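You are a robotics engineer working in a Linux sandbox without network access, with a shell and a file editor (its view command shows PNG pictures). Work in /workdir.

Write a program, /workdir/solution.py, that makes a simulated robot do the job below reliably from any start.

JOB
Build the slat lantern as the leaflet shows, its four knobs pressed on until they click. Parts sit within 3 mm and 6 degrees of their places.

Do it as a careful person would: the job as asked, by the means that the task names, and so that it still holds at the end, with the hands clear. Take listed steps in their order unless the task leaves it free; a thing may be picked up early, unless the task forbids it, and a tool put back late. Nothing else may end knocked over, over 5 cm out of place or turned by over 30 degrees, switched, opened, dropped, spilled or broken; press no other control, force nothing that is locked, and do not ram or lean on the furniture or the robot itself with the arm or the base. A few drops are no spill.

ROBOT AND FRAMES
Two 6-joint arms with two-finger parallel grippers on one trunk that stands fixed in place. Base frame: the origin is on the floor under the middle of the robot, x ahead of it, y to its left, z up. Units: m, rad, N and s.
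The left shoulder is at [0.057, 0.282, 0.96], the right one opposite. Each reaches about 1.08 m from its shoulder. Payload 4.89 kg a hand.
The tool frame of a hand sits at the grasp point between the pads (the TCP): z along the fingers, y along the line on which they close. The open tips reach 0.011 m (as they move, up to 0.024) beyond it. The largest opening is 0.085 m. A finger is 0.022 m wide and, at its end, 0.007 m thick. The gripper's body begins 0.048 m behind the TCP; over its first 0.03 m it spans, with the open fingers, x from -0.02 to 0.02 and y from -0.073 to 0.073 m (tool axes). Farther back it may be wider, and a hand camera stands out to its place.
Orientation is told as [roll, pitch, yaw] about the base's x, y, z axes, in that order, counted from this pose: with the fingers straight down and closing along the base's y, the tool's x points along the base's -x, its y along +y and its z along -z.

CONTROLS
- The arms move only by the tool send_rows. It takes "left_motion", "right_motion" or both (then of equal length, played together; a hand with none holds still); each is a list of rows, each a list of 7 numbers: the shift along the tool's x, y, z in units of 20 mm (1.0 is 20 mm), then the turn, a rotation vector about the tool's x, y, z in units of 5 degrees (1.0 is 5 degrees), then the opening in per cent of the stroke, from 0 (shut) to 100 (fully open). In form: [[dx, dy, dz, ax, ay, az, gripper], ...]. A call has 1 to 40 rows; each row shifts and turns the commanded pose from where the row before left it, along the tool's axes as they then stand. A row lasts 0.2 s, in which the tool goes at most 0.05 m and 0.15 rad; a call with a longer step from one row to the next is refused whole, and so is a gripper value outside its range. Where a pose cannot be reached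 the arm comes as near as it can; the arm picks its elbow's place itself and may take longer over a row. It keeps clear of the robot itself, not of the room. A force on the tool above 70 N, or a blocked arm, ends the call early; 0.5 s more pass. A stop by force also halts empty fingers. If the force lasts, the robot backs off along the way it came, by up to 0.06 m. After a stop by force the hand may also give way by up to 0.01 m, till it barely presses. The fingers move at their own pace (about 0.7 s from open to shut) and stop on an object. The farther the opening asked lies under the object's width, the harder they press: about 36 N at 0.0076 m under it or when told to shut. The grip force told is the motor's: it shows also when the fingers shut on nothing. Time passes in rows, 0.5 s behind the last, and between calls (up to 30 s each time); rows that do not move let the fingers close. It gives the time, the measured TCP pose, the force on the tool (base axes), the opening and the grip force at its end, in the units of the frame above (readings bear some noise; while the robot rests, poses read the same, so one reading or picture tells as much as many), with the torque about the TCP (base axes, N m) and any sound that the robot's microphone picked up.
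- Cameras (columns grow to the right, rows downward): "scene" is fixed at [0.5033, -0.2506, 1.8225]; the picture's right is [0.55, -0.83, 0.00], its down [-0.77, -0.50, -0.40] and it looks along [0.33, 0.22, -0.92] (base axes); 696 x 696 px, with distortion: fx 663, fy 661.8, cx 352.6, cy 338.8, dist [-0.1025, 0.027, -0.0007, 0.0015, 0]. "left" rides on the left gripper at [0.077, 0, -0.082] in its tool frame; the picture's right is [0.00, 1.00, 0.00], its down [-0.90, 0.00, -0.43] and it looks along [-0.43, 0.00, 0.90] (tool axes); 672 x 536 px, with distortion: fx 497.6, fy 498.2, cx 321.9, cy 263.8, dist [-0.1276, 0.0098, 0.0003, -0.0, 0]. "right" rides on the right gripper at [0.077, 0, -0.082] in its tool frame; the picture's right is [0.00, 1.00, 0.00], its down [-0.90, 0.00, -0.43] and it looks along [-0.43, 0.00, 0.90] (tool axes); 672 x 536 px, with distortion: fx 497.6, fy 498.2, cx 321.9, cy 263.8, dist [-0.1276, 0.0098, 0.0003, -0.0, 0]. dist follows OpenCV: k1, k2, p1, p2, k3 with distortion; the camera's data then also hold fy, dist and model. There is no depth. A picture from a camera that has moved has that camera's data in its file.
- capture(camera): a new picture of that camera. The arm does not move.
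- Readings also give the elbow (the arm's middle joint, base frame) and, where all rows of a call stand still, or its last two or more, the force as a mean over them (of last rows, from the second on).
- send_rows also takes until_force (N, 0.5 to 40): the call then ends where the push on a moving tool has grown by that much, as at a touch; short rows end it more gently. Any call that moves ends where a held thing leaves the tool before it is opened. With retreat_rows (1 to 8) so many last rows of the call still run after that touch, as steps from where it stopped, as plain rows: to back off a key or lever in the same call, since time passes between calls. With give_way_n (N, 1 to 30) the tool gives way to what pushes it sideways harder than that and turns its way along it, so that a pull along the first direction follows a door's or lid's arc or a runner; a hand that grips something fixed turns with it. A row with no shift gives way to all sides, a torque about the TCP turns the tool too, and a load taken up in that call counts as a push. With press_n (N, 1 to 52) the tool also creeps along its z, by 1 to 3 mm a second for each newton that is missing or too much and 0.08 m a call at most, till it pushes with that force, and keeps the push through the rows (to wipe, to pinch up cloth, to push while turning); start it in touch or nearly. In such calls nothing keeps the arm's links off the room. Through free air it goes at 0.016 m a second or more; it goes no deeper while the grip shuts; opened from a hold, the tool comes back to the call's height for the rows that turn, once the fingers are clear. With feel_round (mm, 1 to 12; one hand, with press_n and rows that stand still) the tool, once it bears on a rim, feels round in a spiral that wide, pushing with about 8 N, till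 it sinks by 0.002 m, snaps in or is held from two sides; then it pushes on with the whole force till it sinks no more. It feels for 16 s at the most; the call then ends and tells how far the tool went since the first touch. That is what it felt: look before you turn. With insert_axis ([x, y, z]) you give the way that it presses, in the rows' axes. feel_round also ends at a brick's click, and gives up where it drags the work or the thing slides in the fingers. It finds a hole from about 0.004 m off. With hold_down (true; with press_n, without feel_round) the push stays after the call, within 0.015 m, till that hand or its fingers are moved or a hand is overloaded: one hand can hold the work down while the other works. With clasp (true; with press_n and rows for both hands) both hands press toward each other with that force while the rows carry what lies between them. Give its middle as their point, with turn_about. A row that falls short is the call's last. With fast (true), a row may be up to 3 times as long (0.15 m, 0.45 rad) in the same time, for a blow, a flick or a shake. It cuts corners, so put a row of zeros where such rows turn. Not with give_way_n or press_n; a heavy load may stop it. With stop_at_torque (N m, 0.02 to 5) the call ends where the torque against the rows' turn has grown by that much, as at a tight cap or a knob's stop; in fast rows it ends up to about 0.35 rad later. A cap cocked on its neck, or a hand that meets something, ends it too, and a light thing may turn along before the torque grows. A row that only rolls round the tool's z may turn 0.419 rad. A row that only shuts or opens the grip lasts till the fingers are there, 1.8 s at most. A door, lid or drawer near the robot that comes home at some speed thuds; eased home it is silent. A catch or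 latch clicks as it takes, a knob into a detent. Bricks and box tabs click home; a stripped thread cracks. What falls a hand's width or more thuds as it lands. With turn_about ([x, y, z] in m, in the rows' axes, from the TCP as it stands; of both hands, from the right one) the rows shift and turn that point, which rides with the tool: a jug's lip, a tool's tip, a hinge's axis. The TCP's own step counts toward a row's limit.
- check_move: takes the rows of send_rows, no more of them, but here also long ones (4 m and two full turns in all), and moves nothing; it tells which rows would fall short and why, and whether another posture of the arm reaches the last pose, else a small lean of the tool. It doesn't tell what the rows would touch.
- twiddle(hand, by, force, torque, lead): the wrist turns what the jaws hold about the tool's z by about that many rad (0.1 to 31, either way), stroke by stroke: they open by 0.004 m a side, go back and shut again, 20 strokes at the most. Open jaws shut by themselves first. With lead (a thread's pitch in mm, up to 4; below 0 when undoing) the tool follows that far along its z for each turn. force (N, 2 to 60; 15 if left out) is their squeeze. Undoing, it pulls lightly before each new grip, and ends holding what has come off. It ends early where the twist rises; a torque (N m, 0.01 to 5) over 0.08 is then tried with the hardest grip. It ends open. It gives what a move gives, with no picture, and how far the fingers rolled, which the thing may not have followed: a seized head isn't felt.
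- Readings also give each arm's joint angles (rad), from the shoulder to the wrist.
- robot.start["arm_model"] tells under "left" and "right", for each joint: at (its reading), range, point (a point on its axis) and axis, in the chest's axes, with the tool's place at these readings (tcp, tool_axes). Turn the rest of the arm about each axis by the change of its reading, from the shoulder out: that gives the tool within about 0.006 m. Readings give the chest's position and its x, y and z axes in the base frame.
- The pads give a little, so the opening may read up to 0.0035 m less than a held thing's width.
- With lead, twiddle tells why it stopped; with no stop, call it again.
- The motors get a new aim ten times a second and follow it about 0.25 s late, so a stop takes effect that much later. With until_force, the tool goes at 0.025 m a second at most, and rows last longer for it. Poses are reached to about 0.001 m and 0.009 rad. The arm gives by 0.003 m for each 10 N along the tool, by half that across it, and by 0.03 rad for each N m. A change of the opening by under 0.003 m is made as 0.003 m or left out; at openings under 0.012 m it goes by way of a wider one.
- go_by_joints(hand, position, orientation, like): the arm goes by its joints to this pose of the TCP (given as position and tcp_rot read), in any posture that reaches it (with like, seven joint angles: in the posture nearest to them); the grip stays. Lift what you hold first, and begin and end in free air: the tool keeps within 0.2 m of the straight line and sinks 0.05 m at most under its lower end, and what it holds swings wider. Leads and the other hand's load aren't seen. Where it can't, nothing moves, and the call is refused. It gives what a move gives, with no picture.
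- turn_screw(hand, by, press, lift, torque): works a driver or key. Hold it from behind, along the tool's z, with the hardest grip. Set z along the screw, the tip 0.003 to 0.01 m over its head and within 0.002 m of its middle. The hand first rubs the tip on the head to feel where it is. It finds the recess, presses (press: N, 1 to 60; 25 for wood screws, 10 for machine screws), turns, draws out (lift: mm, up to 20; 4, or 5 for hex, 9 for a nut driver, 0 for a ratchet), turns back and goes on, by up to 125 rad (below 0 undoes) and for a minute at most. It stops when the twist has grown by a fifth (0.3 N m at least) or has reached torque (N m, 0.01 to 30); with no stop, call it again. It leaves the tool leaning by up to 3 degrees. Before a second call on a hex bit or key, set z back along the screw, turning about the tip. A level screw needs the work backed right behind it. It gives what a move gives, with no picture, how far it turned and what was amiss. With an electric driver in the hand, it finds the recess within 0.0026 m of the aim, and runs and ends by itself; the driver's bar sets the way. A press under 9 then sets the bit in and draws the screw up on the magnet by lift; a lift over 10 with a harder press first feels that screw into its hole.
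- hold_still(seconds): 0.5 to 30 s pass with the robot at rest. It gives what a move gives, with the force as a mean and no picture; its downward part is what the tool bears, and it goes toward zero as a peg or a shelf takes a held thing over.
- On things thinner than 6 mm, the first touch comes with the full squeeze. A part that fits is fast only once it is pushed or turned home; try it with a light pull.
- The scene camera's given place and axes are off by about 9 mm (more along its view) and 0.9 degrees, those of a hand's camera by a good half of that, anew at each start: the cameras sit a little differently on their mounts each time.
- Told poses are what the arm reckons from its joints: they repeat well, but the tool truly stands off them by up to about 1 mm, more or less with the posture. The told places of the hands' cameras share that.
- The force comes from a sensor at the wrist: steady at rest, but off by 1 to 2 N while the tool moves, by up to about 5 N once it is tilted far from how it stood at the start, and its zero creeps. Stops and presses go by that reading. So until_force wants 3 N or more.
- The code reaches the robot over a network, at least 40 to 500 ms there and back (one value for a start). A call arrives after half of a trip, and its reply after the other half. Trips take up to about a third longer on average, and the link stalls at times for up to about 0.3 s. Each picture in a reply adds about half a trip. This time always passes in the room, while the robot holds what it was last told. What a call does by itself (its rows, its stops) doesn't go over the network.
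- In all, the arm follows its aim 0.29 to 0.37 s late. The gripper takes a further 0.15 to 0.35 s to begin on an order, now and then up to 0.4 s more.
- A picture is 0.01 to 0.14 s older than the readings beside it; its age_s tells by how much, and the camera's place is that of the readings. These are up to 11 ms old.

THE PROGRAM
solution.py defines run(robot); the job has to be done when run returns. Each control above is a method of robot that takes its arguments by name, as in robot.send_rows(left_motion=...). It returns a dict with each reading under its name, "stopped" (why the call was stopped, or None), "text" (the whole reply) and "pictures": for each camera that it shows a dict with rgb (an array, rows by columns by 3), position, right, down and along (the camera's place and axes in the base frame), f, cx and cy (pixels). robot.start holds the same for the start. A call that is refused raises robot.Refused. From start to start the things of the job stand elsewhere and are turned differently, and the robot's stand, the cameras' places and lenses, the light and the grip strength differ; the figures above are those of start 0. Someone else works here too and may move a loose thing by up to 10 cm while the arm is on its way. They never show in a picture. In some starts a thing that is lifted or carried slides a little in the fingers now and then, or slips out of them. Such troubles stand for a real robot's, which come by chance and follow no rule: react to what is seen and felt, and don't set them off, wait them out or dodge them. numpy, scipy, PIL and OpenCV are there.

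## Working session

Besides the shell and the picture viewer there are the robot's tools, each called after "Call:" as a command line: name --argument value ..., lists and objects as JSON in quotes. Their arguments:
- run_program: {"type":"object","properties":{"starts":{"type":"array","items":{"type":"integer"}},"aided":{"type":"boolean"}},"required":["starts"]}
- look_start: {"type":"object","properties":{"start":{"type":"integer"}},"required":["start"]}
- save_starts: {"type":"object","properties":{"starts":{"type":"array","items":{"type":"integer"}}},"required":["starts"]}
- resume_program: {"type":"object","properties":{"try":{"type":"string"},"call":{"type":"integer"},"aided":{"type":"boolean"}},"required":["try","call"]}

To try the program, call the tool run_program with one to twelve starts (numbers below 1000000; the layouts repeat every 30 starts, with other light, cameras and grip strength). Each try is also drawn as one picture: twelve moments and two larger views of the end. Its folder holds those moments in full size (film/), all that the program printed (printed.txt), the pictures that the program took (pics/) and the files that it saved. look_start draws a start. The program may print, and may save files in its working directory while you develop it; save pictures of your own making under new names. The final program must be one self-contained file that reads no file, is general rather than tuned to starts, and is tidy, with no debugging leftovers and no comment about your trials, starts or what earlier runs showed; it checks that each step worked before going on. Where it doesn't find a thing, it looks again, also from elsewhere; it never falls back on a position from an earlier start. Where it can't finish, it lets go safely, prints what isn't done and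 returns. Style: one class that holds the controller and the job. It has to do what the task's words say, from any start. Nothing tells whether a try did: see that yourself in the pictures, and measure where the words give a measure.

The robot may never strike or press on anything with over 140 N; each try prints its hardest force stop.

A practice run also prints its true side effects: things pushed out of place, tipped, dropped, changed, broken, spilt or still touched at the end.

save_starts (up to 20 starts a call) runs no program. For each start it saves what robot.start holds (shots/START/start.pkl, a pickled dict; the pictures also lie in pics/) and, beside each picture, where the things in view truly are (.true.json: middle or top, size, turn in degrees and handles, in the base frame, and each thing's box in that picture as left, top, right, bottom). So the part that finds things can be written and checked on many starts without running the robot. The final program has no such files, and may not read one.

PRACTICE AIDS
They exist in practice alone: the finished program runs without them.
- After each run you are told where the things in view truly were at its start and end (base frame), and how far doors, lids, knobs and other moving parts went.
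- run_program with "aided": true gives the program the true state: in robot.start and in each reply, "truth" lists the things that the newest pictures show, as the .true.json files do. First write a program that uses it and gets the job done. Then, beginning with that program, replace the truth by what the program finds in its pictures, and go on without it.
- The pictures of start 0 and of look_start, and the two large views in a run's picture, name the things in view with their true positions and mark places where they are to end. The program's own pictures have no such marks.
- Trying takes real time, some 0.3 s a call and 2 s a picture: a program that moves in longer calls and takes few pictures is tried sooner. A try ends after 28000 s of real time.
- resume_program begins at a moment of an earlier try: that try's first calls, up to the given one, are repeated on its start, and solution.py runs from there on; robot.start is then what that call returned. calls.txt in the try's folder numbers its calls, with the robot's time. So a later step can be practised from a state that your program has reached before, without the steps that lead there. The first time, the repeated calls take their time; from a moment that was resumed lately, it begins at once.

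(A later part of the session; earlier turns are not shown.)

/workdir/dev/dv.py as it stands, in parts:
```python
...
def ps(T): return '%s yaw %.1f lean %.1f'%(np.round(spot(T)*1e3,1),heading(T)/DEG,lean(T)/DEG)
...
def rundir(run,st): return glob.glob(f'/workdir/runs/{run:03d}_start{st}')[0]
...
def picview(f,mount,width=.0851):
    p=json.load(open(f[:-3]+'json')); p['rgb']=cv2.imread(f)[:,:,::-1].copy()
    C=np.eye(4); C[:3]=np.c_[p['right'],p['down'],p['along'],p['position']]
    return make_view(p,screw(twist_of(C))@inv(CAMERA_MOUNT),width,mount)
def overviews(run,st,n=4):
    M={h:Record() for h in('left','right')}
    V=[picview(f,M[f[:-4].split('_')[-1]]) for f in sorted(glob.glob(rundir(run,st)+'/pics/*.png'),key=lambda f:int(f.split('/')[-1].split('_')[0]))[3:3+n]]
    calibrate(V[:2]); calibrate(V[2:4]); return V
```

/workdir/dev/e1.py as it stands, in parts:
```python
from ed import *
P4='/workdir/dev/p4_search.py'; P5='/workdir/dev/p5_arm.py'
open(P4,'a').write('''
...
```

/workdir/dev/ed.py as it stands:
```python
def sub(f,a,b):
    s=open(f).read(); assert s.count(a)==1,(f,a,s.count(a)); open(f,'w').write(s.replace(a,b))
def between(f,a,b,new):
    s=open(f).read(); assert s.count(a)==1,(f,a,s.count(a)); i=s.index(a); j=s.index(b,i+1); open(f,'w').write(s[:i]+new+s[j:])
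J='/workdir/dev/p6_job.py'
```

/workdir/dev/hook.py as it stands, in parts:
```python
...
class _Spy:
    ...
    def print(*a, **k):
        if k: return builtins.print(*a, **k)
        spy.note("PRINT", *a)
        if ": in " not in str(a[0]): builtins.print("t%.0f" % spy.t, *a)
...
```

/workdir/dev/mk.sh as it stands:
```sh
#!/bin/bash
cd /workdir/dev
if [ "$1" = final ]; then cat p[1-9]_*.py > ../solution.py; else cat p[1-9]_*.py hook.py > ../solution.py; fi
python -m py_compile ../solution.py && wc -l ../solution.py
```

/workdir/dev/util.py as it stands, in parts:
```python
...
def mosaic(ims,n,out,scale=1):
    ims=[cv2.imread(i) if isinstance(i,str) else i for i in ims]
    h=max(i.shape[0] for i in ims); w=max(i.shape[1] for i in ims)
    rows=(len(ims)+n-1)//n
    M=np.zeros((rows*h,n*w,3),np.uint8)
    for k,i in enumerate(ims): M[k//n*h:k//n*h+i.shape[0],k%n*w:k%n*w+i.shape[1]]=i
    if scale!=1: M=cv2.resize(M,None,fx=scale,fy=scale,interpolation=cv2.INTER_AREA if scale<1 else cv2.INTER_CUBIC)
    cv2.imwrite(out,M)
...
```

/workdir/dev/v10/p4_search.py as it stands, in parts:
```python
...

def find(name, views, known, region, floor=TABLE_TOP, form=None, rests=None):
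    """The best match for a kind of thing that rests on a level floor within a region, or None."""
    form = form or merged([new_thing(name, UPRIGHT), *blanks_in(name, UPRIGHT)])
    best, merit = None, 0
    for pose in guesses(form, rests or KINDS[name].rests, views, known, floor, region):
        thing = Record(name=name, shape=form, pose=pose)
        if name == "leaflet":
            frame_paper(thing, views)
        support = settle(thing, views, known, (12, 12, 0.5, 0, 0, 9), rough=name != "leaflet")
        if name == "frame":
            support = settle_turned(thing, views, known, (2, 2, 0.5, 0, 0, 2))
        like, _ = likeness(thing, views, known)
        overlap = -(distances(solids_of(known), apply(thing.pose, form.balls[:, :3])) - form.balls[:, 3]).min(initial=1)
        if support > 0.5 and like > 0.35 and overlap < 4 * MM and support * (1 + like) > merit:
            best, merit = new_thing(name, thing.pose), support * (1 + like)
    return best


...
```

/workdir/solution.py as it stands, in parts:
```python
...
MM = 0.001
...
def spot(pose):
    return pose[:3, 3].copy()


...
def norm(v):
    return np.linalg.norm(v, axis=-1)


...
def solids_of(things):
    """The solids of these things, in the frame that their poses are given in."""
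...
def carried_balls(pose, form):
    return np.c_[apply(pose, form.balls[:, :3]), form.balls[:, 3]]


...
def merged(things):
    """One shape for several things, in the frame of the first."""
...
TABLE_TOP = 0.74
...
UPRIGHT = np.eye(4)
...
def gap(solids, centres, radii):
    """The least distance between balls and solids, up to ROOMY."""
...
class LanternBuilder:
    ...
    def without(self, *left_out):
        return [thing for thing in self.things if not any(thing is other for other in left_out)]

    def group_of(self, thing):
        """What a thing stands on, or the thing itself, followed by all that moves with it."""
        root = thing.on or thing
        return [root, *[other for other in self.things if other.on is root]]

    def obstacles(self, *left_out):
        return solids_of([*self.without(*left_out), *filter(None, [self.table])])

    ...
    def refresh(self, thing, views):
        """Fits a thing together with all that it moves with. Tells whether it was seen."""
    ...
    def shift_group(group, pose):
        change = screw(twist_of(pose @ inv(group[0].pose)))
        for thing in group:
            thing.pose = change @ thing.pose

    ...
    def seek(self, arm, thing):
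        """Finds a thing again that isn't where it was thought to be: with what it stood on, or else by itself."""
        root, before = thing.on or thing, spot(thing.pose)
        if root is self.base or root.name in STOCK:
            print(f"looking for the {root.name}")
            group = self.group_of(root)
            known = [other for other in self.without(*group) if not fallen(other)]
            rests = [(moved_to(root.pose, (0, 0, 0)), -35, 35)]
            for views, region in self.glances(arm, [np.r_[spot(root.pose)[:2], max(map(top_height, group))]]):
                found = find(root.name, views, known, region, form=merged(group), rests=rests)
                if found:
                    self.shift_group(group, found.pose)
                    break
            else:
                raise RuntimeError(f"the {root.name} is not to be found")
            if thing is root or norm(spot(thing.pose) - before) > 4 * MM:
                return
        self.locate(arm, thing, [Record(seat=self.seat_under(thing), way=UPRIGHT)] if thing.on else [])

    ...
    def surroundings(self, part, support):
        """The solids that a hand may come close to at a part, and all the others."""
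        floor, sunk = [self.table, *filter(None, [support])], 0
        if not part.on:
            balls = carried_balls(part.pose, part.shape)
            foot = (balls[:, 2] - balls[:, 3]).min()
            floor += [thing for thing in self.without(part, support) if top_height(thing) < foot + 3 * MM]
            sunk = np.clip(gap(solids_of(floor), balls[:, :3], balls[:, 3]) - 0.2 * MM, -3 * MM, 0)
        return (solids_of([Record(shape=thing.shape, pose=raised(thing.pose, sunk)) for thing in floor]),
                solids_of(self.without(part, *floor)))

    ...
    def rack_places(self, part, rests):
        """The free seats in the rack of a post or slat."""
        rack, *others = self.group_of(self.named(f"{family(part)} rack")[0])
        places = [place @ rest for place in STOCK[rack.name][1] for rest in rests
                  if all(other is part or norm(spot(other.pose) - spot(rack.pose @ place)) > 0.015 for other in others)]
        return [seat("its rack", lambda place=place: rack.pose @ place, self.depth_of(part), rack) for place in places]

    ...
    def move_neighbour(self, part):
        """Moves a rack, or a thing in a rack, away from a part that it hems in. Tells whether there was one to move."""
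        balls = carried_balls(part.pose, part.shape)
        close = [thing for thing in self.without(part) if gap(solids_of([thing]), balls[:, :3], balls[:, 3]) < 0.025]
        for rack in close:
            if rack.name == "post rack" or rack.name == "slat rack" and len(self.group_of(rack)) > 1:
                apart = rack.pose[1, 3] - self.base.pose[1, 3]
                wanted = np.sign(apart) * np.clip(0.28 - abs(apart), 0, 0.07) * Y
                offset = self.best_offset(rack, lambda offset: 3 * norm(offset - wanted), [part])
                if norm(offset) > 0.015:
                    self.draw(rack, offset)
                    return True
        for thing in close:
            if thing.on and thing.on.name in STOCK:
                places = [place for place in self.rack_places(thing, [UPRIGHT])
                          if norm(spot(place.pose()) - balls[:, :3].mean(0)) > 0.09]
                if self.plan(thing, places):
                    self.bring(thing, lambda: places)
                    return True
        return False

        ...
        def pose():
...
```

```bash
cd /workdir; cat dev/dv.py dev/pm.py; ls runs/036_start147/pics | grep png | awk -F_ '$1>=265 && $1<=480' | tr '\n' ' '; sed -n 270,300p runs/036_start147/calls.txt | cut -c1-200
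```

```text
import sys,os,glob,pickle,json,time
for f in sorted(glob.glob('/workdir/dev/p[0-9]_*.py')): exec(compile(open(f).read(),f,'exec'))
from util import mosaic,loadpic,onz
np.set_printoptions(precision=2,suppress=True,linewidth=200)
def draw(view,things,s=2,gam=1,others=None):
    im=cv2.resize((255*(view.rgb[:,:,::-1]/255.)**gam).astype(np.uint8),None,fx=s,fy=s,interpolation=cv2.INTER_CUBIC)
    for t in things:
        e=seen_edges(view,t,things if others is None else others)
        if not len(e.points): continue
        match_edges(e,1.5)
        for q,m,tr in zip(e.pixels,e.offset,e.trust):
            cv2.circle(im,tuple(int(v) for v in np.round(((q+.5)*s-.5)*8)),8,(0,255,0) if abs(m)<1 and tr>0.1 else (0,0,255),-1,cv2.LINE_AA,3)
    return im
def ps(T): return '%s yaw %.1f lean %.1f'%(np.round(spot(T)*1e3,1),heading(T)/DEG,lean(T)/DEG)
def toolpose(r,h):
    T=shift(*r[h+'_position']); T[:3,:3]=Rotation.from_euler('xyz',r[h+'_tcp_rot']).as_matrix()@np.diag([-1.,1,-1]); return T
def truth(st):
    out={}
    for f in glob.glob(f'/workdir/shots/{st%30}/pics/*.true.json'):
        for t in json.load(open(f))['things']:
            n={'lantern base':'base','candle dish':'dish','pillar candle':'candle'}.get(t['name'],t['name'])
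            z=.766 if 'post' in n else .746 if 'slat' in n else .74
            out[n,tuple(t['centre'])]=new_thing(n,shift(*t['centre'][:2],z)@turn(Z,t['yaw']*DEG))
    return list(out.values())
def survey(path):
    log=pickle.load(open(path,'rb')); V=[]
    for h in('left','right'):
        m=Record(); vs=[make_view(p,toolpose(r,h),r[h+'_grip_width'],m) for hh,tag,r,p in log if hh==h and tag=='survey']
        m.support=calibrate(vs); V+=vs
    return V
COL={'walnut':(40,60,110),'beech':(120,180,220),'white':(255,255,255),'brass':(0,170,220),'wax':(200,240,250),'red':(40,40,220),'yellow':(0,220,240),'teal':(170,150,0),'paper':(230,230,230),None:(90,90,90)}
def topmap(things,title='',S=330):
    im=np.full((int(.68*S),int(1.3*S),3),150,np.uint8)
    px=lambda p:np.c_[(0.65-p[:,1])*S,(1.24-p[:,0])*S].round().astype(np.int32)
    for t in things:
        if t.name=='table': cv2.polylines(im,[px(apply(t.pose,np.array([[0,-.7,0],[0,.7,0]])))],0,(0,0,0)); continue
        for P,h,r,c in zip(t.shape.solids.pose,t.shape.solids.half,t.shape.solids.round,t.shape.paints):
            C=np.array(list(itertools.product((-1,1),repeat=3)))*h if not r else np.array([(np.cos(a),np.sin(a),z) for a in np.arange(12)*np.pi/6 for z in(-1,1)])*h
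            cv2.fillConvexPoly(im,cv2.convexHull(px(apply(t.pose@P,C))),COL[c])
    for s in(1,-1):
        for r,c in((.88,(255,0,0)),(.915,(0,130,0))): cv2.circle(im,tuple(px(np.array([[.06,.42*s,0]]))[0].tolist()),int(r*S),c,1)
    cv2.putText(im,title,(4,16),0,.55,(0,0,0),2); cv2.rectangle(im,(0,0),im.shape[1::-1],(0,0,0))
    return im
import re
def rundir(run,st): return glob.glob(f'/workdir/runs/{run:03d}_start{st}')[0]
@functools.lru_cache(2)
def states(run,st): return pickle.load(open(rundir(run,st)+'/states.pkl','rb'))
def state(run,st,k,when='after'):
    s=states(run,st)[k]; p=dict(s['pic']); p['rgb']=cv2.imdecode(np.frombuffer(s['png'],np.uint8),1)
    v=make_view(p,s['tool'],s['width'],Record(pose=s['mount']))
    snap=s.get(when,s['before']); T=[new_thing(n,P) for n,P,_ in snap]
    for t,(n,P,i) in zip(T,snap): t.on=T[i] if i is not None else None
    return v,[t for t in T if t.name!='table']
def show(items,n=2,s=1,box=None,out='../tmp/a.png',gam=.8):
    ims=[]
    for run,st,k in items:
        v,T=state(run,st,k); im=draw(v,T,2,gam)
        if box: im=im[box[1]*2:box[3]*2,box[0]*2:box[2]*2].copy()
        cv2.putText(im,f'{st}#{k}',(5,30),0,1,(255,0,255),2); ims.append(im)
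    mosaic(ims,n,out,s/2)
def held_of(v,T): return min([t for t in T if t.on is None and family(t) in GRIPS and t.name!='base'],key=lambda t:norm(apply(t.pose,t.shape.balls[:,:3])-spot(v.tool)).min())
class _R:
    start={f'{h}_{k}':v for h in('left','right') for k,v in(('position',[.54,.36 if h=='left' else -.36,1.12]),('tcp_rot',[0,0,0]),('grip_width',.085))}
def builder(run,st,k,when='before'):
    v,T=state(run,st,k,when); B=LanternBuilder(_R); B.things=T; B.base=B.named('base')[0]; B.table=new_thing('table',states(run,st)[k]['before'][-1][1]); return B
def picview(f,mount,width=.0851):
    p=json.load(open(f[:-3]+'json')); p['rgb']=cv2.imread(f)[:,:,::-1].copy()
    C=np.eye(4); C[:3]=np.c_[p['right'],p['down'],p['along'],p['position']]
    return make_view(p,screw(twist_of(C))@inv(CAMERA_MOUNT),width,mount)
def overviews(run,st,n=4):
    M={h:Record() for h in('left','right')}
    V=[picview(f,M[f[:-4].split('_')[-1]]) for f in sorted(glob.glob(rundir(run,st)+'/pics/*.png'),key=lambda f:int(f.split('/')[-1].split('_')[0]))[3:3+n]]
    calibrate(V[:2]); calibrate(V[2:4]); return V
# pm.py run start from to [scale] [step]: mosaic of the program's pictures
from dv import *
run,st,a,b=map(int,sys.argv[1:5]); sc=float(sys.argv[5]) if len(sys.argv)>5 else .4; ims=[]
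for f in sorted(glob.glob(rundir(run,st)+'/pics/*.png'),key=lambda f:int(f.split('/')[-1].split('_')[0])):
    n=int(f.split('/')[-1].split('_')[0])
    if a<=n<=b: im=cv2.imread(f); cv2.putText(im,f.split('/')[-1][:5],(5,50),0,1.6,(255,0,255),3); ims.append(im)
mosaic(ims[::int(sys.argv[6]) if len(sys.argv)>6 else 1],int(1900/672/sc),'../tmp/a.png',sc)
269_right.png 272_right.png 279_right.png 283_right.png 291_right.png 297_right.png 305_right.png 311_right.png 315_right.png 319_right.png 327_right.png 333_right.png 340_right.png 347_right.png 354_right.png 360_right.png 368_right.png 373_right.png 376_right.png 381_right.png 384_right.png 389_right.png 396_right.png 399_right.png 406_right.png 413_right.png 416_right.png 422_right.png 429_right.png 432_right.png 434_right.png 436_right.png 439_right.png 441_right.png 445_right.png 448_right.png 454_right.png 465_right.png 469_left.png 472_left.png 474_left.png 478_left.png 480_left.png 270 424.9 s send_rows
271 426.5 s send_rows
272 426.6 s capture
273 428.0 s send_rows
274 429.7 s send_rows
275 431.6 s send_rows
276 431.7 s capture
277 433.7 s send_rows
278 434.9 s send_rows
279 436.6 s send_rows
280 436.7 s capture
281 438.1 s send_rows
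282 439.4 s send_rows
283 440.6 s send_rows
284 441.8 s send_rows
285 443.4 s send_rows
286 445.1 s send_rows
287 445.2 s capture
288 447.2 s send_rows
289 448.4 s send_rows
290 449.7 s send_rows
291 450.9 s send_rows
292 452.5 s send_rows
293 452.7 s capture
294 454.1 s send_rows
295 455.3 s send_rows
296 456.5 s send_rows
297 457.7 s send_rows
298 459.5 s send_rows
299 461.5 s send_rows
300 461.7 s capture
```

```bash
cd /workdir/dev; mkdir -p v11; cp p[1-6]_*.py v11/; cp ../solution.py v11/solution_run036.py
cat > e32.py <<'EOF'
from ed import *
S='/workdir/dev/p4_search.py'
sub(S,'''floor=TABLE_TOP, form=None, rests=None):''','''floor=TABLE_TOP, form=None, rests=None, play=4 * MM):''')
sub(S,'''like > 0.35 and overlap < 4 * MM and''','''like > 0.35 and overlap < play and''')
sub(J,'''    def obstacles(self, *left_out):''','''    def neighbours(self, thing):
        balls, others = carried_balls(thing.pose, thing.shape), self.without(*self.group_of(thing))
        return [other for other in others if gap(solids_of([other]), balls[:, :3], balls[:, 3]) < 0.025]

    def obstacles(self, *left_out):''')
sub(J,'''form=merged(group), rests=rests)
                if found:
                    self.shift_group(group, found.pose)
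                    break
            else:
                raise RuntimeError(f"the {root.name} is not to be found")
''','''form=merged(group), rests=rests, play=15 * MM)
                if found:
                    break
            else:
                raise RuntimeError(f"the {root.name} is not to be found")
            self.shift_group(group, found.pose)
            for pushed in self.neighbours(root):
                if not pushed.on and pushed.name != "leaflet":
                    self.refresh(pushed, views)
''')
sub(J,'''        balls = carried_balls(part.pose, part.shape)
        close = [thing for thing in self.without(part) if gap(solids_of([thing]), balls[:, :3], balls[:, 3]) < 0.025]
''','''        middle, close = carried_balls(part.pose, part.shape)[:, :3].mean(0), self.neighbours(part)
''')
sub(J,'''                places = [place for place in self.rack_places(thing, [UPRIGHT])
                          if norm(spot(place.pose()) - balls[:, :3].mean(0)) > 0.09]''','''                places = [slot for slot in self.rack_places(thing, [UPRIGHT]) if norm(spot(slot.pose()) - middle) > 0.09]''')
EOF
python e32.py; awk 'length>120{print FILENAME": "FNR}' p[1-6]_*.py; ./mk.sh
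```

```text
p6_job.py: 691
2385 ../solution.py
```

```bash
cd /workdir/dev; python - <<'EOF'
from ed import *
sub(J,'''                places = [slot for slot in self.rack_places(thing, [UPRIGHT]) if norm(spot(slot.pose()) - middle) > 0.09]''','''                places = [place for place in self.rack_places(thing, [UPRIGHT])
                          if norm(spot(place.pose()) - middle) > 0.09]''')
EOF
awk 'length>120{print FILENAME": "FNR}' p[1-6]_*.py; ./mk.sh
```

```text
2386 ../solution.py
```

Call:
run_program --starts '[145,147,151]'

```text
start 145: the program ran to its end; ended at 1247 s after 717 calls; force stops 0; side effects: none; picture: runs/037_start145/film.png
truly, at the start (base frame, m): lantern base middle [0.91, -0.125, 0.754], turned -103.0 degrees; candle dish middle [0.686, -0.177, 0.75], turned 45.0 degrees; pillar candle middle [0.987, -0.445, 0.775], turned 116.0 degrees; corner post middle [0.856, -0.305, 0.83], turned -90.0 degrees; corner post middle [0.732, -0.305, 0.83], turned 0.0 degrees; door post middle [0.918, -0.305, 0.83], turned -90.0 degrees; door post middle [0.794, -0.305, 0.83], turned 90.0 degrees; red slat middle [0.825, 0.055, 0.765], turned -90.0 degrees; red slat middle [0.701, 0.055, 0.765], turned -90.0 degrees; red slat middle [0.918, 0.055, 0.765], turned -90.0 degrees; yellow slat middle [0.763, 0.055, 0.765], turned -90.0 degrees; yellow slat middle [0.949, 0.055, 0.765], turned -90.0 degrees; yellow slat middle [0.856, 0.055, 0.765], turned -90.0 degrees; teal slat middle [0.732, 0.055, 0.765], turned -90.0 degrees; teal slat middle [0.887, 0.055, 0.765], turned -90.0 degrees; teal slat middle [0.794, 0.055, 0.765], turned -90.0 degrees
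truly, at the end (base frame, m): lantern base middle [0.697, -0.068, 0.754], turned -100.0 degrees; candle dish middle [0.698, -0.069, 0.773], turned 65.0 degrees; pillar candle middle [0.698, -0.07, 0.803], turned 164.0 degrees; corner post middle [0.742, -0.132, 0.832], turned 79.0 degrees; door post middle [0.653, -0.005, 0.832], turned -10.0 degrees; door post middle [0.634, -0.113, 0.832], turned -10.0 degrees; red slat middle [0.752, -0.079, 0.787], turned -100.0 degrees; red slat middle [0.687, -0.122, 0.787], turned -10.0 degrees; yellow slat middle [0.687, -0.123, 0.826], turned 170.0 degrees; yellow slat middle [0.752, -0.078, 0.826], turned -100.0 degrees; teal slat middle [0.687, -0.123, 0.865], turned -10.0 degrees; teal slat middle [0.752, -0.078, 0.865], turned -100.0 degrees; lantern top middle [0.697, -0.068, 0.917], turned -100.0 degrees; post knob middle [0.653, -0.005, 0.912], turned -86.0 degrees; post knob middle [0.742, -0.132, 0.912], turned 31.0 degrees; post knob middle [0.761, -0.024, 0.912], turned -90.0 degrees
t111 looking for the base
t459 looking for the base
t1247 The lantern is built.
end t1247 calls 717 pics 179 cpu 112

start 147: the program ran to its end; ended at 1170 s after 683 calls; force stops 0; side effects: none; picture: runs/037_start147/film.png
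truly, at the start (base frame, m): lantern base middle [0.865, 0.003, 0.754], turned 88.0 degrees; candle dish middle [0.706, 0.084, 0.75], turned 60.0 degrees; pillar candle middle [1.031, -0.362, 0.775], turned 120.0 degrees; corner post middle [0.847, -0.163, 0.83], turned -88.0 degrees; corner post middle [0.723, -0.168, 0.83], turned 2.0 degrees; door post middle [0.909, -0.161, 0.83], turned -88.0 degrees; door post middle [0.785, -0.166, 0.83], turned 92.0 degrees; red slat middle [0.82, 0.22, 0.765], turned -81.0 degrees; red slat middle [0.698, 0.2, 0.765], turned -81.0 degrees; red slat middle [0.912, 0.235, 0.765], turned -81.0 degrees; yellow slat middle [0.759, 0.21, 0.765], turned -81.0 degrees; yellow slat middle [0.942, 0.24, 0.765], turned -81.0 degrees; yellow slat middle [0.851, 0.225, 0.765], turned -81.0 degrees; teal slat middle [0.728, 0.205, 0.765], turned -81.0 degrees; teal slat middle [0.881, 0.23, 0.765], turned -81.0 degrees; teal slat middle [0.789, 0.215, 0.765], turned -81.0 degrees
truly, at the end (base frame, m): lantern base middle [0.726, -0.014, 0.754], turned 81.0 degrees; candle dish middle [0.726, -0.015, 0.773], turned -61.0 degrees; pillar candle middle [0.725, -0.015, 0.803], turned 142.0 degrees; corner post middle [0.664, -0.06, 0.832], turned -9.0 degrees; corner post middle [0.772, -0.078, 0.832], turned 81.0 degrees; door post middle [0.79, 0.031, 0.832], turned -99.0 degrees; door post middle [0.681, 0.049, 0.832], turned -99.0 degrees; red slat middle [0.718, -0.069, 0.787], turned -9.0 degrees; red slat middle [0.781, -0.023, 0.787], turned -99.0 degrees; yellow slat middle [0.781, -0.023, 0.826], turned -100.0 degrees; yellow slat middle [0.718, -0.068, 0.826], turned -9.0 degrees; teal slat middle [0.78, -0.023, 0.865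], turned -100.0 degrees; teal slat middle [0.718, -0.069, 0.865], turned -9.0 degrees; lantern top middle [0.727, -0.014, 0.917], turned 171.0 degrees; post knob middle [0.772, -0.077, 0.912], turned -33.0 degrees; post knob middle [0.681, 0.049, 0.912], turned -39.0 degrees
t129 looking for the dish
t1170 The lantern is built.
end t1170 calls 683 pics 169 cpu 108

start 151: the program ran to its end; ended at 1112 s after 687 calls; force stops 0; side effects: none; picture: runs/037_start151/film.png
truly, at the start (base frame, m): lantern base middle [0.755, 0.034, 0.754], turned -106.0 degrees; candle dish middle [0.694, -0.392, 0.75], turned 61.0 degrees; pillar candle middle [0.827, -0.218, 0.775], turned -71.0 degrees; corner post middle [0.856, -0.105, 0.83], turned -90.0 degrees; corner post middle [0.732, -0.105, 0.83], turned 0.0 degrees; door post middle [0.918, -0.105, 0.83], turned -90.0 degrees; door post middle [0.794, -0.105, 0.83], turned 90.0 degrees; red slat middle [0.86, 0.232, 0.765], turned -87.0 degrees; red slat middle [0.736, 0.227, 0.765], turned -87.0 degrees; red slat middle [0.952, 0.236, 0.765], turned -87.0 degrees; yellow slat middle [0.798, 0.229, 0.765], turned -87.0 degrees; yellow slat middle [0.983, 0.238, 0.765], turned -87.0 degrees; yellow slat middle [0.891, 0.234, 0.765], turned -87.0 degrees; teal slat middle [0.767, 0.228, 0.765], turned -87.0 degrees; teal slat middle [0.922, 0.235, 0.765], turned -87.0 degrees; teal slat middle [0.829, 0.231, 0.765], turned -87.0 degrees
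truly, at the end (base frame, m): lantern base middle [0.716, 0.022, 0.754], turned -106.0 degrees; candle dish middle [0.716, 0.021, 0.773], turned 105.0 degrees; pillar candle middle [0.716, 0.021, 0.803], turned -47.0 degrees; corner post middle [0.649, -0.016, 0.832], turned -16.0 degrees; corner post middle [0.754, -0.046, 0.832], turned 74.0 degrees; door post middle [0.679, 0.09, 0.832], turned -106.0 degrees; red slat middle [0.701, -0.031, 0.787], turned -16.0 degrees; red slat middle [0.663, 0.036, 0.787], turned -106.0 degrees; red slat middle [0.769, 0.007, 0.787], turned -106.0 degrees; yellow slat middle [0.663, 0.037, 0.826], turned -106.0 degrees; yellow slat middle [0.769, 0.007, 0.826], turned -106.0 degrees; yellow slat middle [0.702, -0.031, 0.826], turned -16.0 degrees; teal slat middle [0.769, 0.007, 0.865], turned -106.0 degrees; teal slat middle [0.702, -0.031, 0.865], turned -16.0 degrees; lantern top middle [0.717, 0.022, 0.917], turned 164.0 degrees; post knob middle [0.649, -0.016, 0.912], turned -65.0 degrees
t1112 The lantern is built.
end t1112 calls 687 pics 168 cpu 88
```

```bash
cd /workdir/dev; cat > t81.py <<'EOF'
from dv import *
V=overviews(36,147); M=V[2].mount
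d=rundir(36,147)+'/pics/'
for f in sorted(glob.glob(d+'*_right.png'),key=lambda f:int(f.split('/')[-1].split('_')[0])):
    n=int(f.split('/')[-1].split('_')[0])
    if 250<n<560:
        v=picview(f,M,.024); print(n,ps(v.tool))
ims=[]
for n in (279,283,291,297,305,311):
    im=cv2.imread(d+'%d_right.png'%n); im=(255*(im/255.)**.6).astype(np.uint8); cv2.putText(im,str(n),(5,50),0,1.6,(255,0,255),3); ims.append(im)
mosaic(ims,3,'../tmp/a.png',.95)
EOF
python t81.py; ls ../runs/036_start147/pics | grep png | awk -F_ '$1>=440 && $1<=560' | tr '\n' ' '
```

```text
255 [671.9  37.  898.9] yaw -92.3 lean 10.6
262 [672.2  37.1 906.5] yaw -92.3 lean 10.6
264 [671.3  36.7 898.1] yaw -92.8 lean 10.6
269 [672.3  37.  907.7] yaw -92.8 lean 10.6
272 [672.3  36.9 897.9] yaw -92.4 lean 11.1
279 [672.3  37.1 906.5] yaw -92.4 lean 11.1
283 [671.4  36.5 897.8] yaw -92.3 lean 11.1
291 [671.3  36.6 906.5] yaw -92.4 lean 11.1
297 [671.3  37.4 898.7] yaw -92.4 lean 11.1
305 [672.1  37.2 906.7] yaw -92.7 lean 10.8
311 [671.7  36.3 897.9] yaw -92.3 lean 11.3
315 [671.1  35.7 907.6] yaw -92.3 lean 11.3
319 [670.5  37.9 898.3] yaw -92.8 lean 10.6
327 [671.7  38.4 906.6] yaw -92.8 lean 10.6
333 [671.6  36.4 898.5] yaw -92.8 lean 11.2
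340 [672.4  35.2 906.9] yaw -92.8 lean 11.2
347 [673.4  36.  898.1] yaw -92.3 lean 11.2
354 [673.2  35.8 906.6] yaw -92.3 lean 11.2
360 [670.4  36.1 898.5] yaw -92.7 lean 11.1
368 [671.2  36.  906.3] yaw -92.7 lean 11.1
373 [672.4  38.1 897.1] yaw -92.7 lean 11.1
376 [672.3  38.3 906.6] yaw -92.7 lean 11.1
381 [670.8  35.1 897.2] yaw -92.6 lean 11.1
384 [671.1  34.8 906.5] yaw -92.7 lean 11.1
389 [671.6  38.9 897. ] yaw -92.2 lean 11.1
396 [671.2  38.1 906.1] yaw -92.1 lean 11.1
399 [672.4  35.3 898.4] yaw -92.6 lean 11.3
406 [ 906.7 -159.9  904.5] yaw -178.0 lean 11.1
413 [ 906.9 -161.   895.2] yaw -178.0 lean 11.1
416 [ 906.6 -161.1  905.3] yaw -178.0 lean 11.1
422 [ 907.  -161.4  895.8] yaw -178.0 lean 11.1
429 [ 894.3 -144.3  958. ] yaw 132.2 lean 10.0
432 [ 887.3 -166.5  958.3] yaw -163.6 lean 9.7
434 [ 906.1 -184.6  958.5] yaw -97.7 lean 10.1
436 [ 896.1 -161.1  944. ] yaw -178.0 lean 9.9
439 [ 903.4 -161.4  900.5] yaw -178.0 lean 10.0
441 [ 907.6 -160.1  875.5] yaw -177.9 lean 10.1
445 [ 908.  -161.2  904.8] yaw -177.9 lean 10.0
448 [671.4  36.6 904.6] yaw -92.6 lean 9.9
454 [671.9  35.6 896.6] yaw -92.1 lean 9.9
465 [721.1   7.5 988.8] yaw -147.1 lean 0.3
441_right.png 445_right.png 448_right.png 454_right.png 465_right.png 469_left.png 472_left.png 474_left.png 478_left.png 480_left.png 482_left.png 489_left.png 491_left.png 494_left.png 496_left.png 500_left.png 502_left.png 508_left.png 516_left.png 518_left.png 521_left.png 523_left.png 527_left.png 529_left.png 531_left.png 538_left.png 540_left.png 543_left.png 545_left.png 549_left.png 551_left.png 557_left.png 
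```

View /workdir/tmp/a.png

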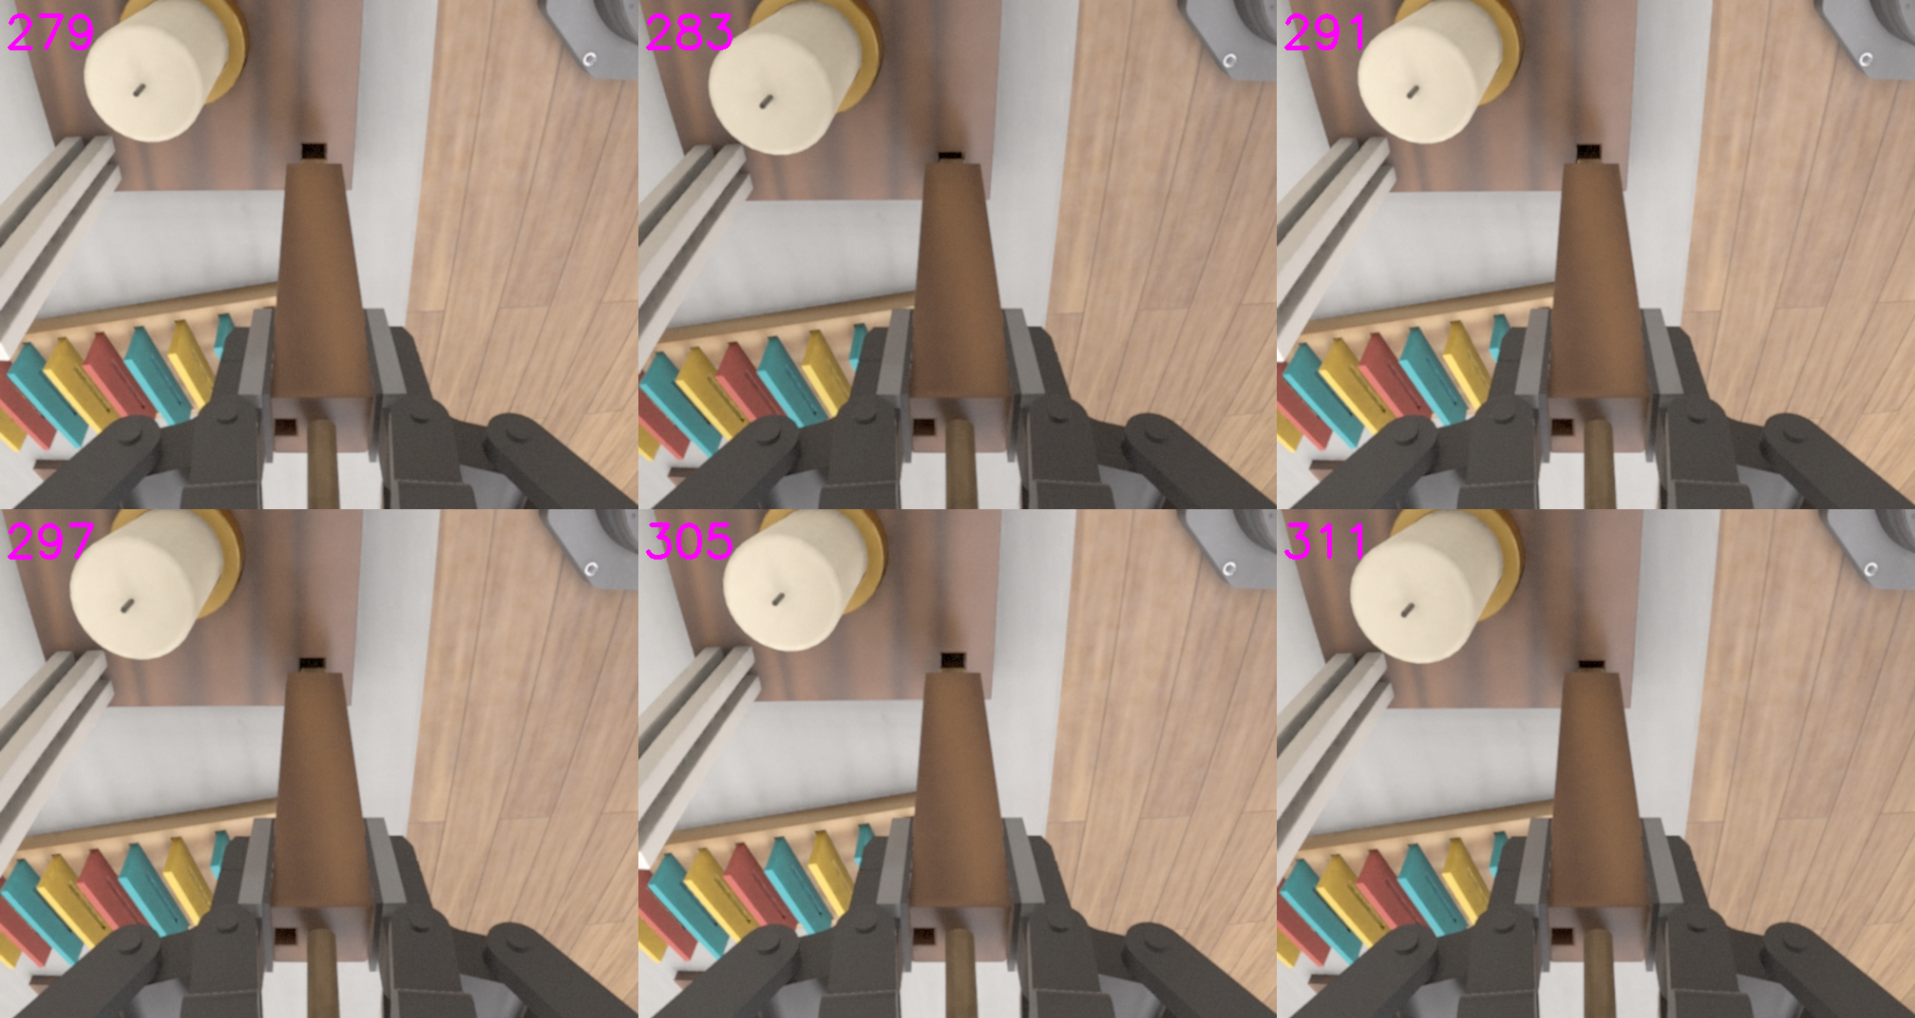

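```bash
cd /workdir/dev; cat > t81.py <<'EOF'
from dv import *
V=overviews(36,147); M=V[2].mount
d=rundir(36,147)+'/pics/'
for f in sorted(glob.glob(d+'*_right.png'),key=lambda f:int(f.split('/')[-1].split('_')[0])):
    n=int(f.split('/')[-1].split('_')[0])
    if 225<n<266:
        v=picview(f,M,.024); print(n,ps(v.tool))
ns=[int(f.split('/')[-1].split('_')[0]) for f in glob.glob(d+'*_right.png')]; ns=sorted(n for n in ns if 238<n<=255)+[283,441,445,448,454]
ims=[]
for n in ns:
    im=cv2.imread(d+'%d_right.png'%n)[120:480,270:400]; im=cv2.resize((255*(im/255.)**.6).astype(np.uint8),None,fx=2,fy=2,interpolation=cv2.INTER_CUBIC); cv2.putText(im,str(n),(5,30),0,1,(255,0,255),2); ims.append(im)
mosaic(ims,len(ims),'../tmp/a.png',.8)
EOF
python t81.py
```

```text
227 [667.4 -70.2 895.6] yaw 177.2 lean 0.8
234 [720.  -26.4 988.9] yaw -149.1 lean 0.0
236 [ 894.2 -162.   944.3] yaw -178.1 lean 9.9
240 [ 901.5 -161.9  899.9] yaw -177.6 lean 10.5
242 [ 905.8 -161.   875.6] yaw -178.1 lean 10.2
246 [ 906.5 -161.   905.6] yaw -178.1 lean 10.0
248 [671.6  38.1 905.4] yaw -92.8 lean 10.6
255 [671.9  37.  898.9] yaw -92.3 lean 10.6
262 [672.2  37.1 906.5] yaw -92.3 lean 10.6
264 [671.3  36.7 898.1] yaw -92.8 lean 10.6
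```

View /workdir/tmp/a.png

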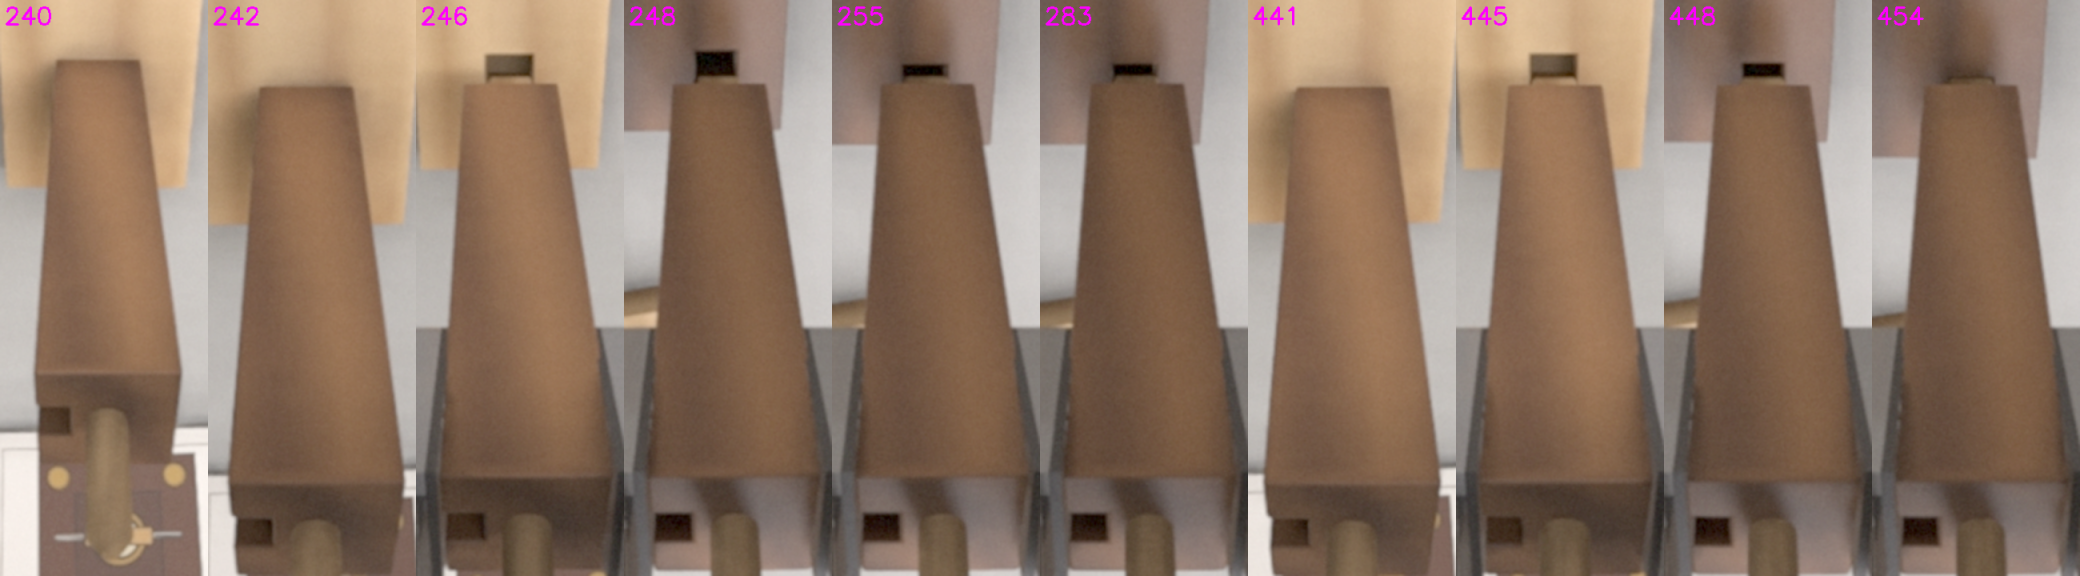

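```bash
cd /workdir/dev; cat p3_vision.py; grep -n "post" p5_arm.py p2_parts.py
```

```text
# ---------------------------------------------------------------- fitting shapes to pictures

GAMMA = 2.2
FAINT_EDGE = 2.5     # grey levels a pixel
EDGE_NOISE = 1.0     # pixels; neighbouring samples err alike


def make_view(picture, tool, width, mount):
    """A hand camera's picture, with the pose and the opening of its hand."""
    rgb = picture["rgb"].astype(np.float32)
    gripper = Record(shape=gripper_shape(round(width, 4)), pose=tool)
    return Record(rgb=rgb, image=cv2.GaussianBlur((rgb / 255) ** GAMMA, (0, 0), 0.6), edges=edge_field(rgb),
                  heed=np.ones(rgb.shape[:2], np.float32), upright_weight=1, paints=None,
                  focal=np.array([picture["f"], picture["fy"]]), centre=np.array([picture["cx"], picture["cy"]]),
                  dist=picture["dist"], tool=tool, mount=mount, gripper=gripper)


def project(view, points):
    """Pixels of points given in the camera's frame."""
    depth = np.maximum(points[..., 2], 1e-3)
    x, y = points[..., 0] / depth, points[..., 1] / depth
    k1, k2, p1, p2, k3 = view.dist
    r2 = np.minimum(x * x + y * y, 1.5)
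    gain = 1 + r2 * (k1 + r2 * (k2 + r2 * k3))
    u = x * gain + 2 * p1 * x * y + p2 * (r2 + 2 * x * x)
    v = y * gain + p1 * (r2 + 2 * y * y) + 2 * p2 * x * y
    return np.stack([u, v], -1) * view.focal + view.centre


def camera_of(view):
    return view.tool @ view.mount.pose


def pixels_of(view, points):
    return project(view, apply(inv(camera_of(view)), points))


def sight_lines(view):
    """The direction in which each pixel looks."""
    height, width = view.image.shape[:2]
    pixels = np.dstack(np.meshgrid(np.arange(width), np.arange(height))).astype(np.float32)
    lens = np.array([[view.focal[0], 0, view.centre[0]], [0, view.focal[1], view.centre[1]], Z])
    flat = cv2.undistortPoints(pixels.reshape(-1, 1, 2), lens, np.array(view.dist)).reshape(pixels.shape)
    return np.dstack([flat, np.ones((height, width))]) @ camera_of(view)[:3, :3].T


def in_picture(view, pixels, border):
    return ((pixels > border) & (pixels < np.array(view.image.shape[1::-1]) - 1 - border)).all(-1)


def sample(image, pixels):
    flat = pixels.reshape(-1, pixels.shape[-2], 2).astype(np.float32)
    out = cv2.remap(image, flat[..., 0], flat[..., 1], cv2.INTER_LINEAR, borderMode=cv2.BORDER_REPLICATE)
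    return out.reshape(pixels.shape[:-1] + image.shape[2:])


def seen_edges(view, thing, others):
    """The edge samples of a thing that this view should show, with their pixels and normals."""
    camera = camera_of(view)
    rows = outline(thing.shape, apply(inv(thing.pose), spot(camera)))
    to_camera = inv(camera) @ thing.pose
    pixels = project(view, apply(to_camera, rows[:, :3]))
    along = project(view, apply(to_camera, rows[:, :3] + rows[:, 3:6] * MM)) - pixels
    scale = view.focal[0] * MM / np.maximum(apply(to_camera, rows[:, :3])[:, 2], 1e-3)
    ok = in_picture(view, pixels, 5) & (norm(along) > 0.2 * scale)
    blockers = solids_of([t for t in [*others, view.gripper] if t is not thing])
    ok[ok] = ~hidden(blockers, spot(camera), apply(thing.pose, rows[ok, :3]), 0.6 * MM)
    along = unit(along[ok])
    weight = rows[ok, 6] * np.maximum(view.upright_weight, along[:, 0] ** 2)
    normals = np.c_[-along[:, 1], along[:, 0]]
    return Record(view=view, points=rows[ok, :3], weight=weight, pixels=pixels[ok], normals=normals)


def match_edges(edges, span):
    """Finds for each sample the picture's edge within span pixels along its normal."""
    steps = np.arange(-np.ceil(span) - 1.5, np.ceil(span) + 1.6, 0.5)
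    along = np.c_[edges.normals[:, 1], -edges.normals[:, 0]]
    grid = edges.pixels[:, None] + steps[None, :, None] * edges.normals[:, None]
    profile = sum(sample(edges.view.image, grid + k * along[:, None]) for k in (-1.5, -0.5, 0.5, 1.5)) / 4
    heed = sample(edges.view.heed, grid[:, 2:-2])
    slope = norm(profile[:, 3:] - profile[:, :-3])
    slope = slope[:, 1:] + slope[:, :-1]
    grey = 255 * profile ** (1 / GAMMA)
    contrast = norm(grey[:, 5:-1] - grey[:, 1:-5]) / 2 * heed[:, 1:-1]
    offsets = steps[2:-2]
    middle = slope[:, 1:-1]
    peak = (middle >= slope[:, :-2]) & (middle > slope[:, 2:])
    merit = peak * np.sqrt(contrast) * np.exp(-0.5 * (offsets[1:-1] / (0.8 * span)) ** 2)
    best = merit.argmax(1)
    index = np.arange(len(best))
    a, b, c = slope[index, best], slope[index, best + 1], slope[index, best + 2]
    edges.offset = offsets[best + 1] + np.clip(0.25 * (c - a) / np.maximum(2 * b - a - c, 1e-9), -0.5, 0.5)
    edges.strength = np.where(merit.max(1) > 0, contrast[index, best], 0)
    edges.trust = np.clip((edges.strength - FAINT_EDGE) / (3 * FAINT_EDGE), 0, 1)
    edges.found = edges.pixels + edges.offset[:, None] * edges.normals


def fit(jobs, others=(), mount=None, spans=(5, 3, 2, 1.5)):
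    """Moves things, and the camera on its mount if given, till their edges match the pictures.

    A job has a thing, its views, and the frame and spread (six numbers) in which it may move.
    Each job gets its support: the share of its edges that the pictures bear out.
    """
    size = 6 * len(jobs) + 6
    spread = np.concatenate([job.spread for job in jobs] + [mount.spread if mount else np.zeros(6)])
    free = spread > 0
    state = np.zeros(size)
    starts = [job.thing.pose for job in jobs]
    mount_start = mount.pose if mount else None
    for span in spans:
        matched = []
            for view in job.views:
                edges = seen_edges(view, job.thing, others)
                if len(edges.points):
                    match_edges(edges, span)
                    matched.append((k, edges))
        for _ in range(3):
            normal = np.diag(1 / np.where(free, spread, 1) ** 2)
            pull = -normal @ state
            for k, edges in matched:
                job, view = jobs[k], edges.view
                to_camera = inv(camera_of(view))
                world = apply(job.thing.pose, edges.points)
                local = apply(to_camera, world)
                pixels = project(view, local)
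                edges.miss = ((edges.found - pixels) * edges.normals).sum(1)
                slope = np.stack([((project(view, local + 1e-5 * axis) - pixels) * edges.normals).sum(1) / 1e-5
                                  for axis in (X, Y, Z)], 1)
                rows = np.zeros((len(local), size))
                in_frame = slope @ (to_camera @ job.frame)[:3, :3]
                levers = apply(inv(job.frame), world) - state[6 * k:6 * k + 3]
                rows[:, 6 * k:6 * k + 6] = np.c_[in_frame, np.cross(levers, in_frame)]
                if mount is view.mount:
                    rows[:, -6:] = -np.c_[slope, np.cross(local, slope)]
                weight = edges.weight * edges.trust / (1 + (edges.miss / (0.25 * span)) ** 2) ** 2 / EDGE_NOISE ** 2
                normal += rows.T @ (rows * weight[:, None])
                pull += rows.T @ (weight * edges.miss)
            if free.any():
                state[free] += np.linalg.solve(normal[np.ix_(free, free)], pull[free])
                job.thing.pose = job.frame @ screw(state[6 * k:6 * k + 6]) @ inv(job.frame) @ starts[k]
            if mount:
                mount.pose = mount_start @ screw(state[-6:])
        job.edges = [edges for index, edges in matched if index == k]
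        job.seen = sum(e.weight.sum() for e in job.edges)
        borne_out = sum((e.weight * np.minimum(1, 3 * e.trust) * (np.abs(e.miss) < 1.0)).sum() for e in job.edges)
        job.support = borne_out / max(job.seen, 1e-6)
    return jobs


def job_for(thing, views, spread, frame=None):
    """A fitting job; the spread is given in mm and degrees, about the thing's foot in the base's axes."""
    frame = shift(*spot(thing.pose)) if frame is None else frame
    return Record(thing=thing, views=views, frame=frame, spread=np.array(spread) * np.repeat([MM, DEG], 3))


def align(job, others=()):
    """Tries a grid of moves within the job's spread and keeps the one that lies best on edges."""
    edge_sets = [e for e in (seen_edges(view, job.thing, others) for view in job.views) if len(e.points)]
    if not edge_sets:
        return
    moves = []
    for edges in edge_sets:
        keep = slice(None, None, max(1, len(edges.points) * len(edge_sets) // 160))
        edges.points, edges.weight = edges.points[keep], edges.weight[keep]
        edges.pixels, edges.normals = edges.pixels[keep], edges.normals[keep]
        poses = [job.frame @ screw(0.01 * job.spread * axis) @ inv(job.frame) @ job.thing.pose for axis in np.eye(6)]
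        moves.append((pixels_of(edges.view, apply(np.array(poses), edges.points)) - edges.pixels) * 100)
    reach = np.max([np.percentile(norm(move), 80, axis=1) for move in moves], 0)
    counts = np.minimum(np.ceil(reach / 1.6), 14).astype(int)
    while np.prod(2 * counts + 1) > 12000:
        counts[counts.argmax()] -= 1
    grid = lattice(*[np.linspace(-1, 1, 2 * n + 1) if n else [0.0] for n in counts])
    score = 0
    for edges, move in zip(edge_sets, moves):
        pixels = edges.pixels + np.tensordot(grid, move, 1)
        field = sample(edges.view.edges, pixels)
        nx, ny = edges.normals.T
        across = np.sqrt(np.maximum(field[..., 0] * nx * nx + 2 * field[..., 1] * nx * ny + field[..., 2] * ny * ny, 0))
        score = score + (across / (across + 4 * FAINT_EDGE) * in_picture(edges.view, pixels, 1)) @ edges.weight
    best = grid[(score * (1 - 0.03 * (grid ** 2).mean(1))).argmax()]
    job.thing.pose = job.frame @ screw(best * job.spread) @ inv(job.frame) @ job.thing.pose


def edge_field(image):
    """The colour gradient's structure tensor (xx, xy, yy) at each pixel."""
    smooth = cv2.GaussianBlur(image, (0, 0), 1.0)
    gx, gy = cv2.Scharr(smooth, -1, 1, 0) / 32, cv2.Scharr(smooth, -1, 0, 1) / 32
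    return np.dstack([(gx * gx).sum(2), (gx * gy).sum(2), (gy * gy).sum(2)])


def calibrate(views):
    """Finds where a hand's camera sits, from the finger pads in its pictures; tells how well they fit."""
    mount = views[0].mount
    pads = Record(shape=views[0].gripper.shape, pose=np.eye(4))
    in_tool = [altered(view, tool=np.eye(4), gripper=pads) for view in views]
    mount.spread = np.repeat([4 * MM, 0.6 * DEG], 3)
    best = 0, CAMERA_MOUNT
    for height in (0, 8, -8, 16, -16, 4, -4, 12, -12):
        mount.pose = shift(z=height * MM) @ CAMERA_MOUNT
        for spread in ((12, 12, 6), (3, 2, 5), (1, 1, 2)):
            align(job_for(pads, in_tool, [*spread, 0, 0, 0]))
            mount.pose, pads.pose = inv(pads.pose) @ mount.pose, np.eye(4)
        job, = fit([job_for(pads, in_tool, [0] * 6)], mount=mount, spans=(5, 4, 3, 2, 1.5))
        best = max(best, (job.support, mount.pose), key=lambda entry: entry[0])
        if best[0] > 0.95:
            break
    mount.pose = best[1]
    return best[0]
p5_arm.py:28:def posture(arm, tools):
p5_arm.py:54:        state = posture(arm, tools)
p5_arm.py:80:    state = posture(arm, tools)
p5_arm.py:92:    rolls = posture(arm, np.array([start, goal])).roll
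p5_arm.py:96:    back, roll = posture(arm, tools).back, np.linspace(*rolls, count)[:, None]
p5_arm.py:116:    limit = max(STRETCH, *posture(arm, np.array([start, goal])).stretch)
p5_arm.py:161:    "post": [pinch(24, 40, 85, tilt, yaw) for tilt in TILTS for yaw in (0, 90, 180, 270)],
p5_arm.py:173:    "post": [pinch(24, 40, height, tilt, yaw, depth=4)
p5_arm.py:183:    "post": [pinch(24, 31, height, 90, yaw, depth=4, snug=True)
p5_arm.py:198:    count = {"post": 1, "slat": 2, "frame": 2, "rack": 2}.get(family(part), 24)
p5_arm.py:205:    state = posture(arm, tools)
p5_arm.py:213:    return 10 * max(0, posture(arm, tools).stretch.max() - easy)
p2_parts.py:4:# Shapes are given in mm. Each has its origin in the middle of its foot, a post at its shoulder.
p2_parts.py:29:def post_shape(paint, grooves):
p2_parts.py:30:    """A post with a groove in its +x face and, if it has two, one in its +y face."""
p2_parts.py:86:def post_rack_shape():
p2_parts.py:146:         "post": shift(-60 * MM, 0, 12 * MM) @ turn(Y, 90 * DEG),
p2_parts.py:148:HEIGHTS = {"dish": 20 * MM, "candle": 68.5 * MM, "knob": KNOB_HEIGHT, "post": POST_TOP, "slat": SLAT_HEIGHT,
p2_parts.py:168:    "post rack": kind(post_rack_shape(), (UPRIGHT, -90, 90)),
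p2_parts.py:173:    "corner post": kind(post_shape("white", 2)),
p2_parts.py:174:    "door post": kind(post_shape("walnut", 1)),
p2_parts.py:175:    "any post": kind(post_shape("any post", 0)),
p2_parts.py:180:STOCK = {"post rack": ("any post", POST_PLACES), "slat rack": ("any slat", SLAT_PLACES)}
```

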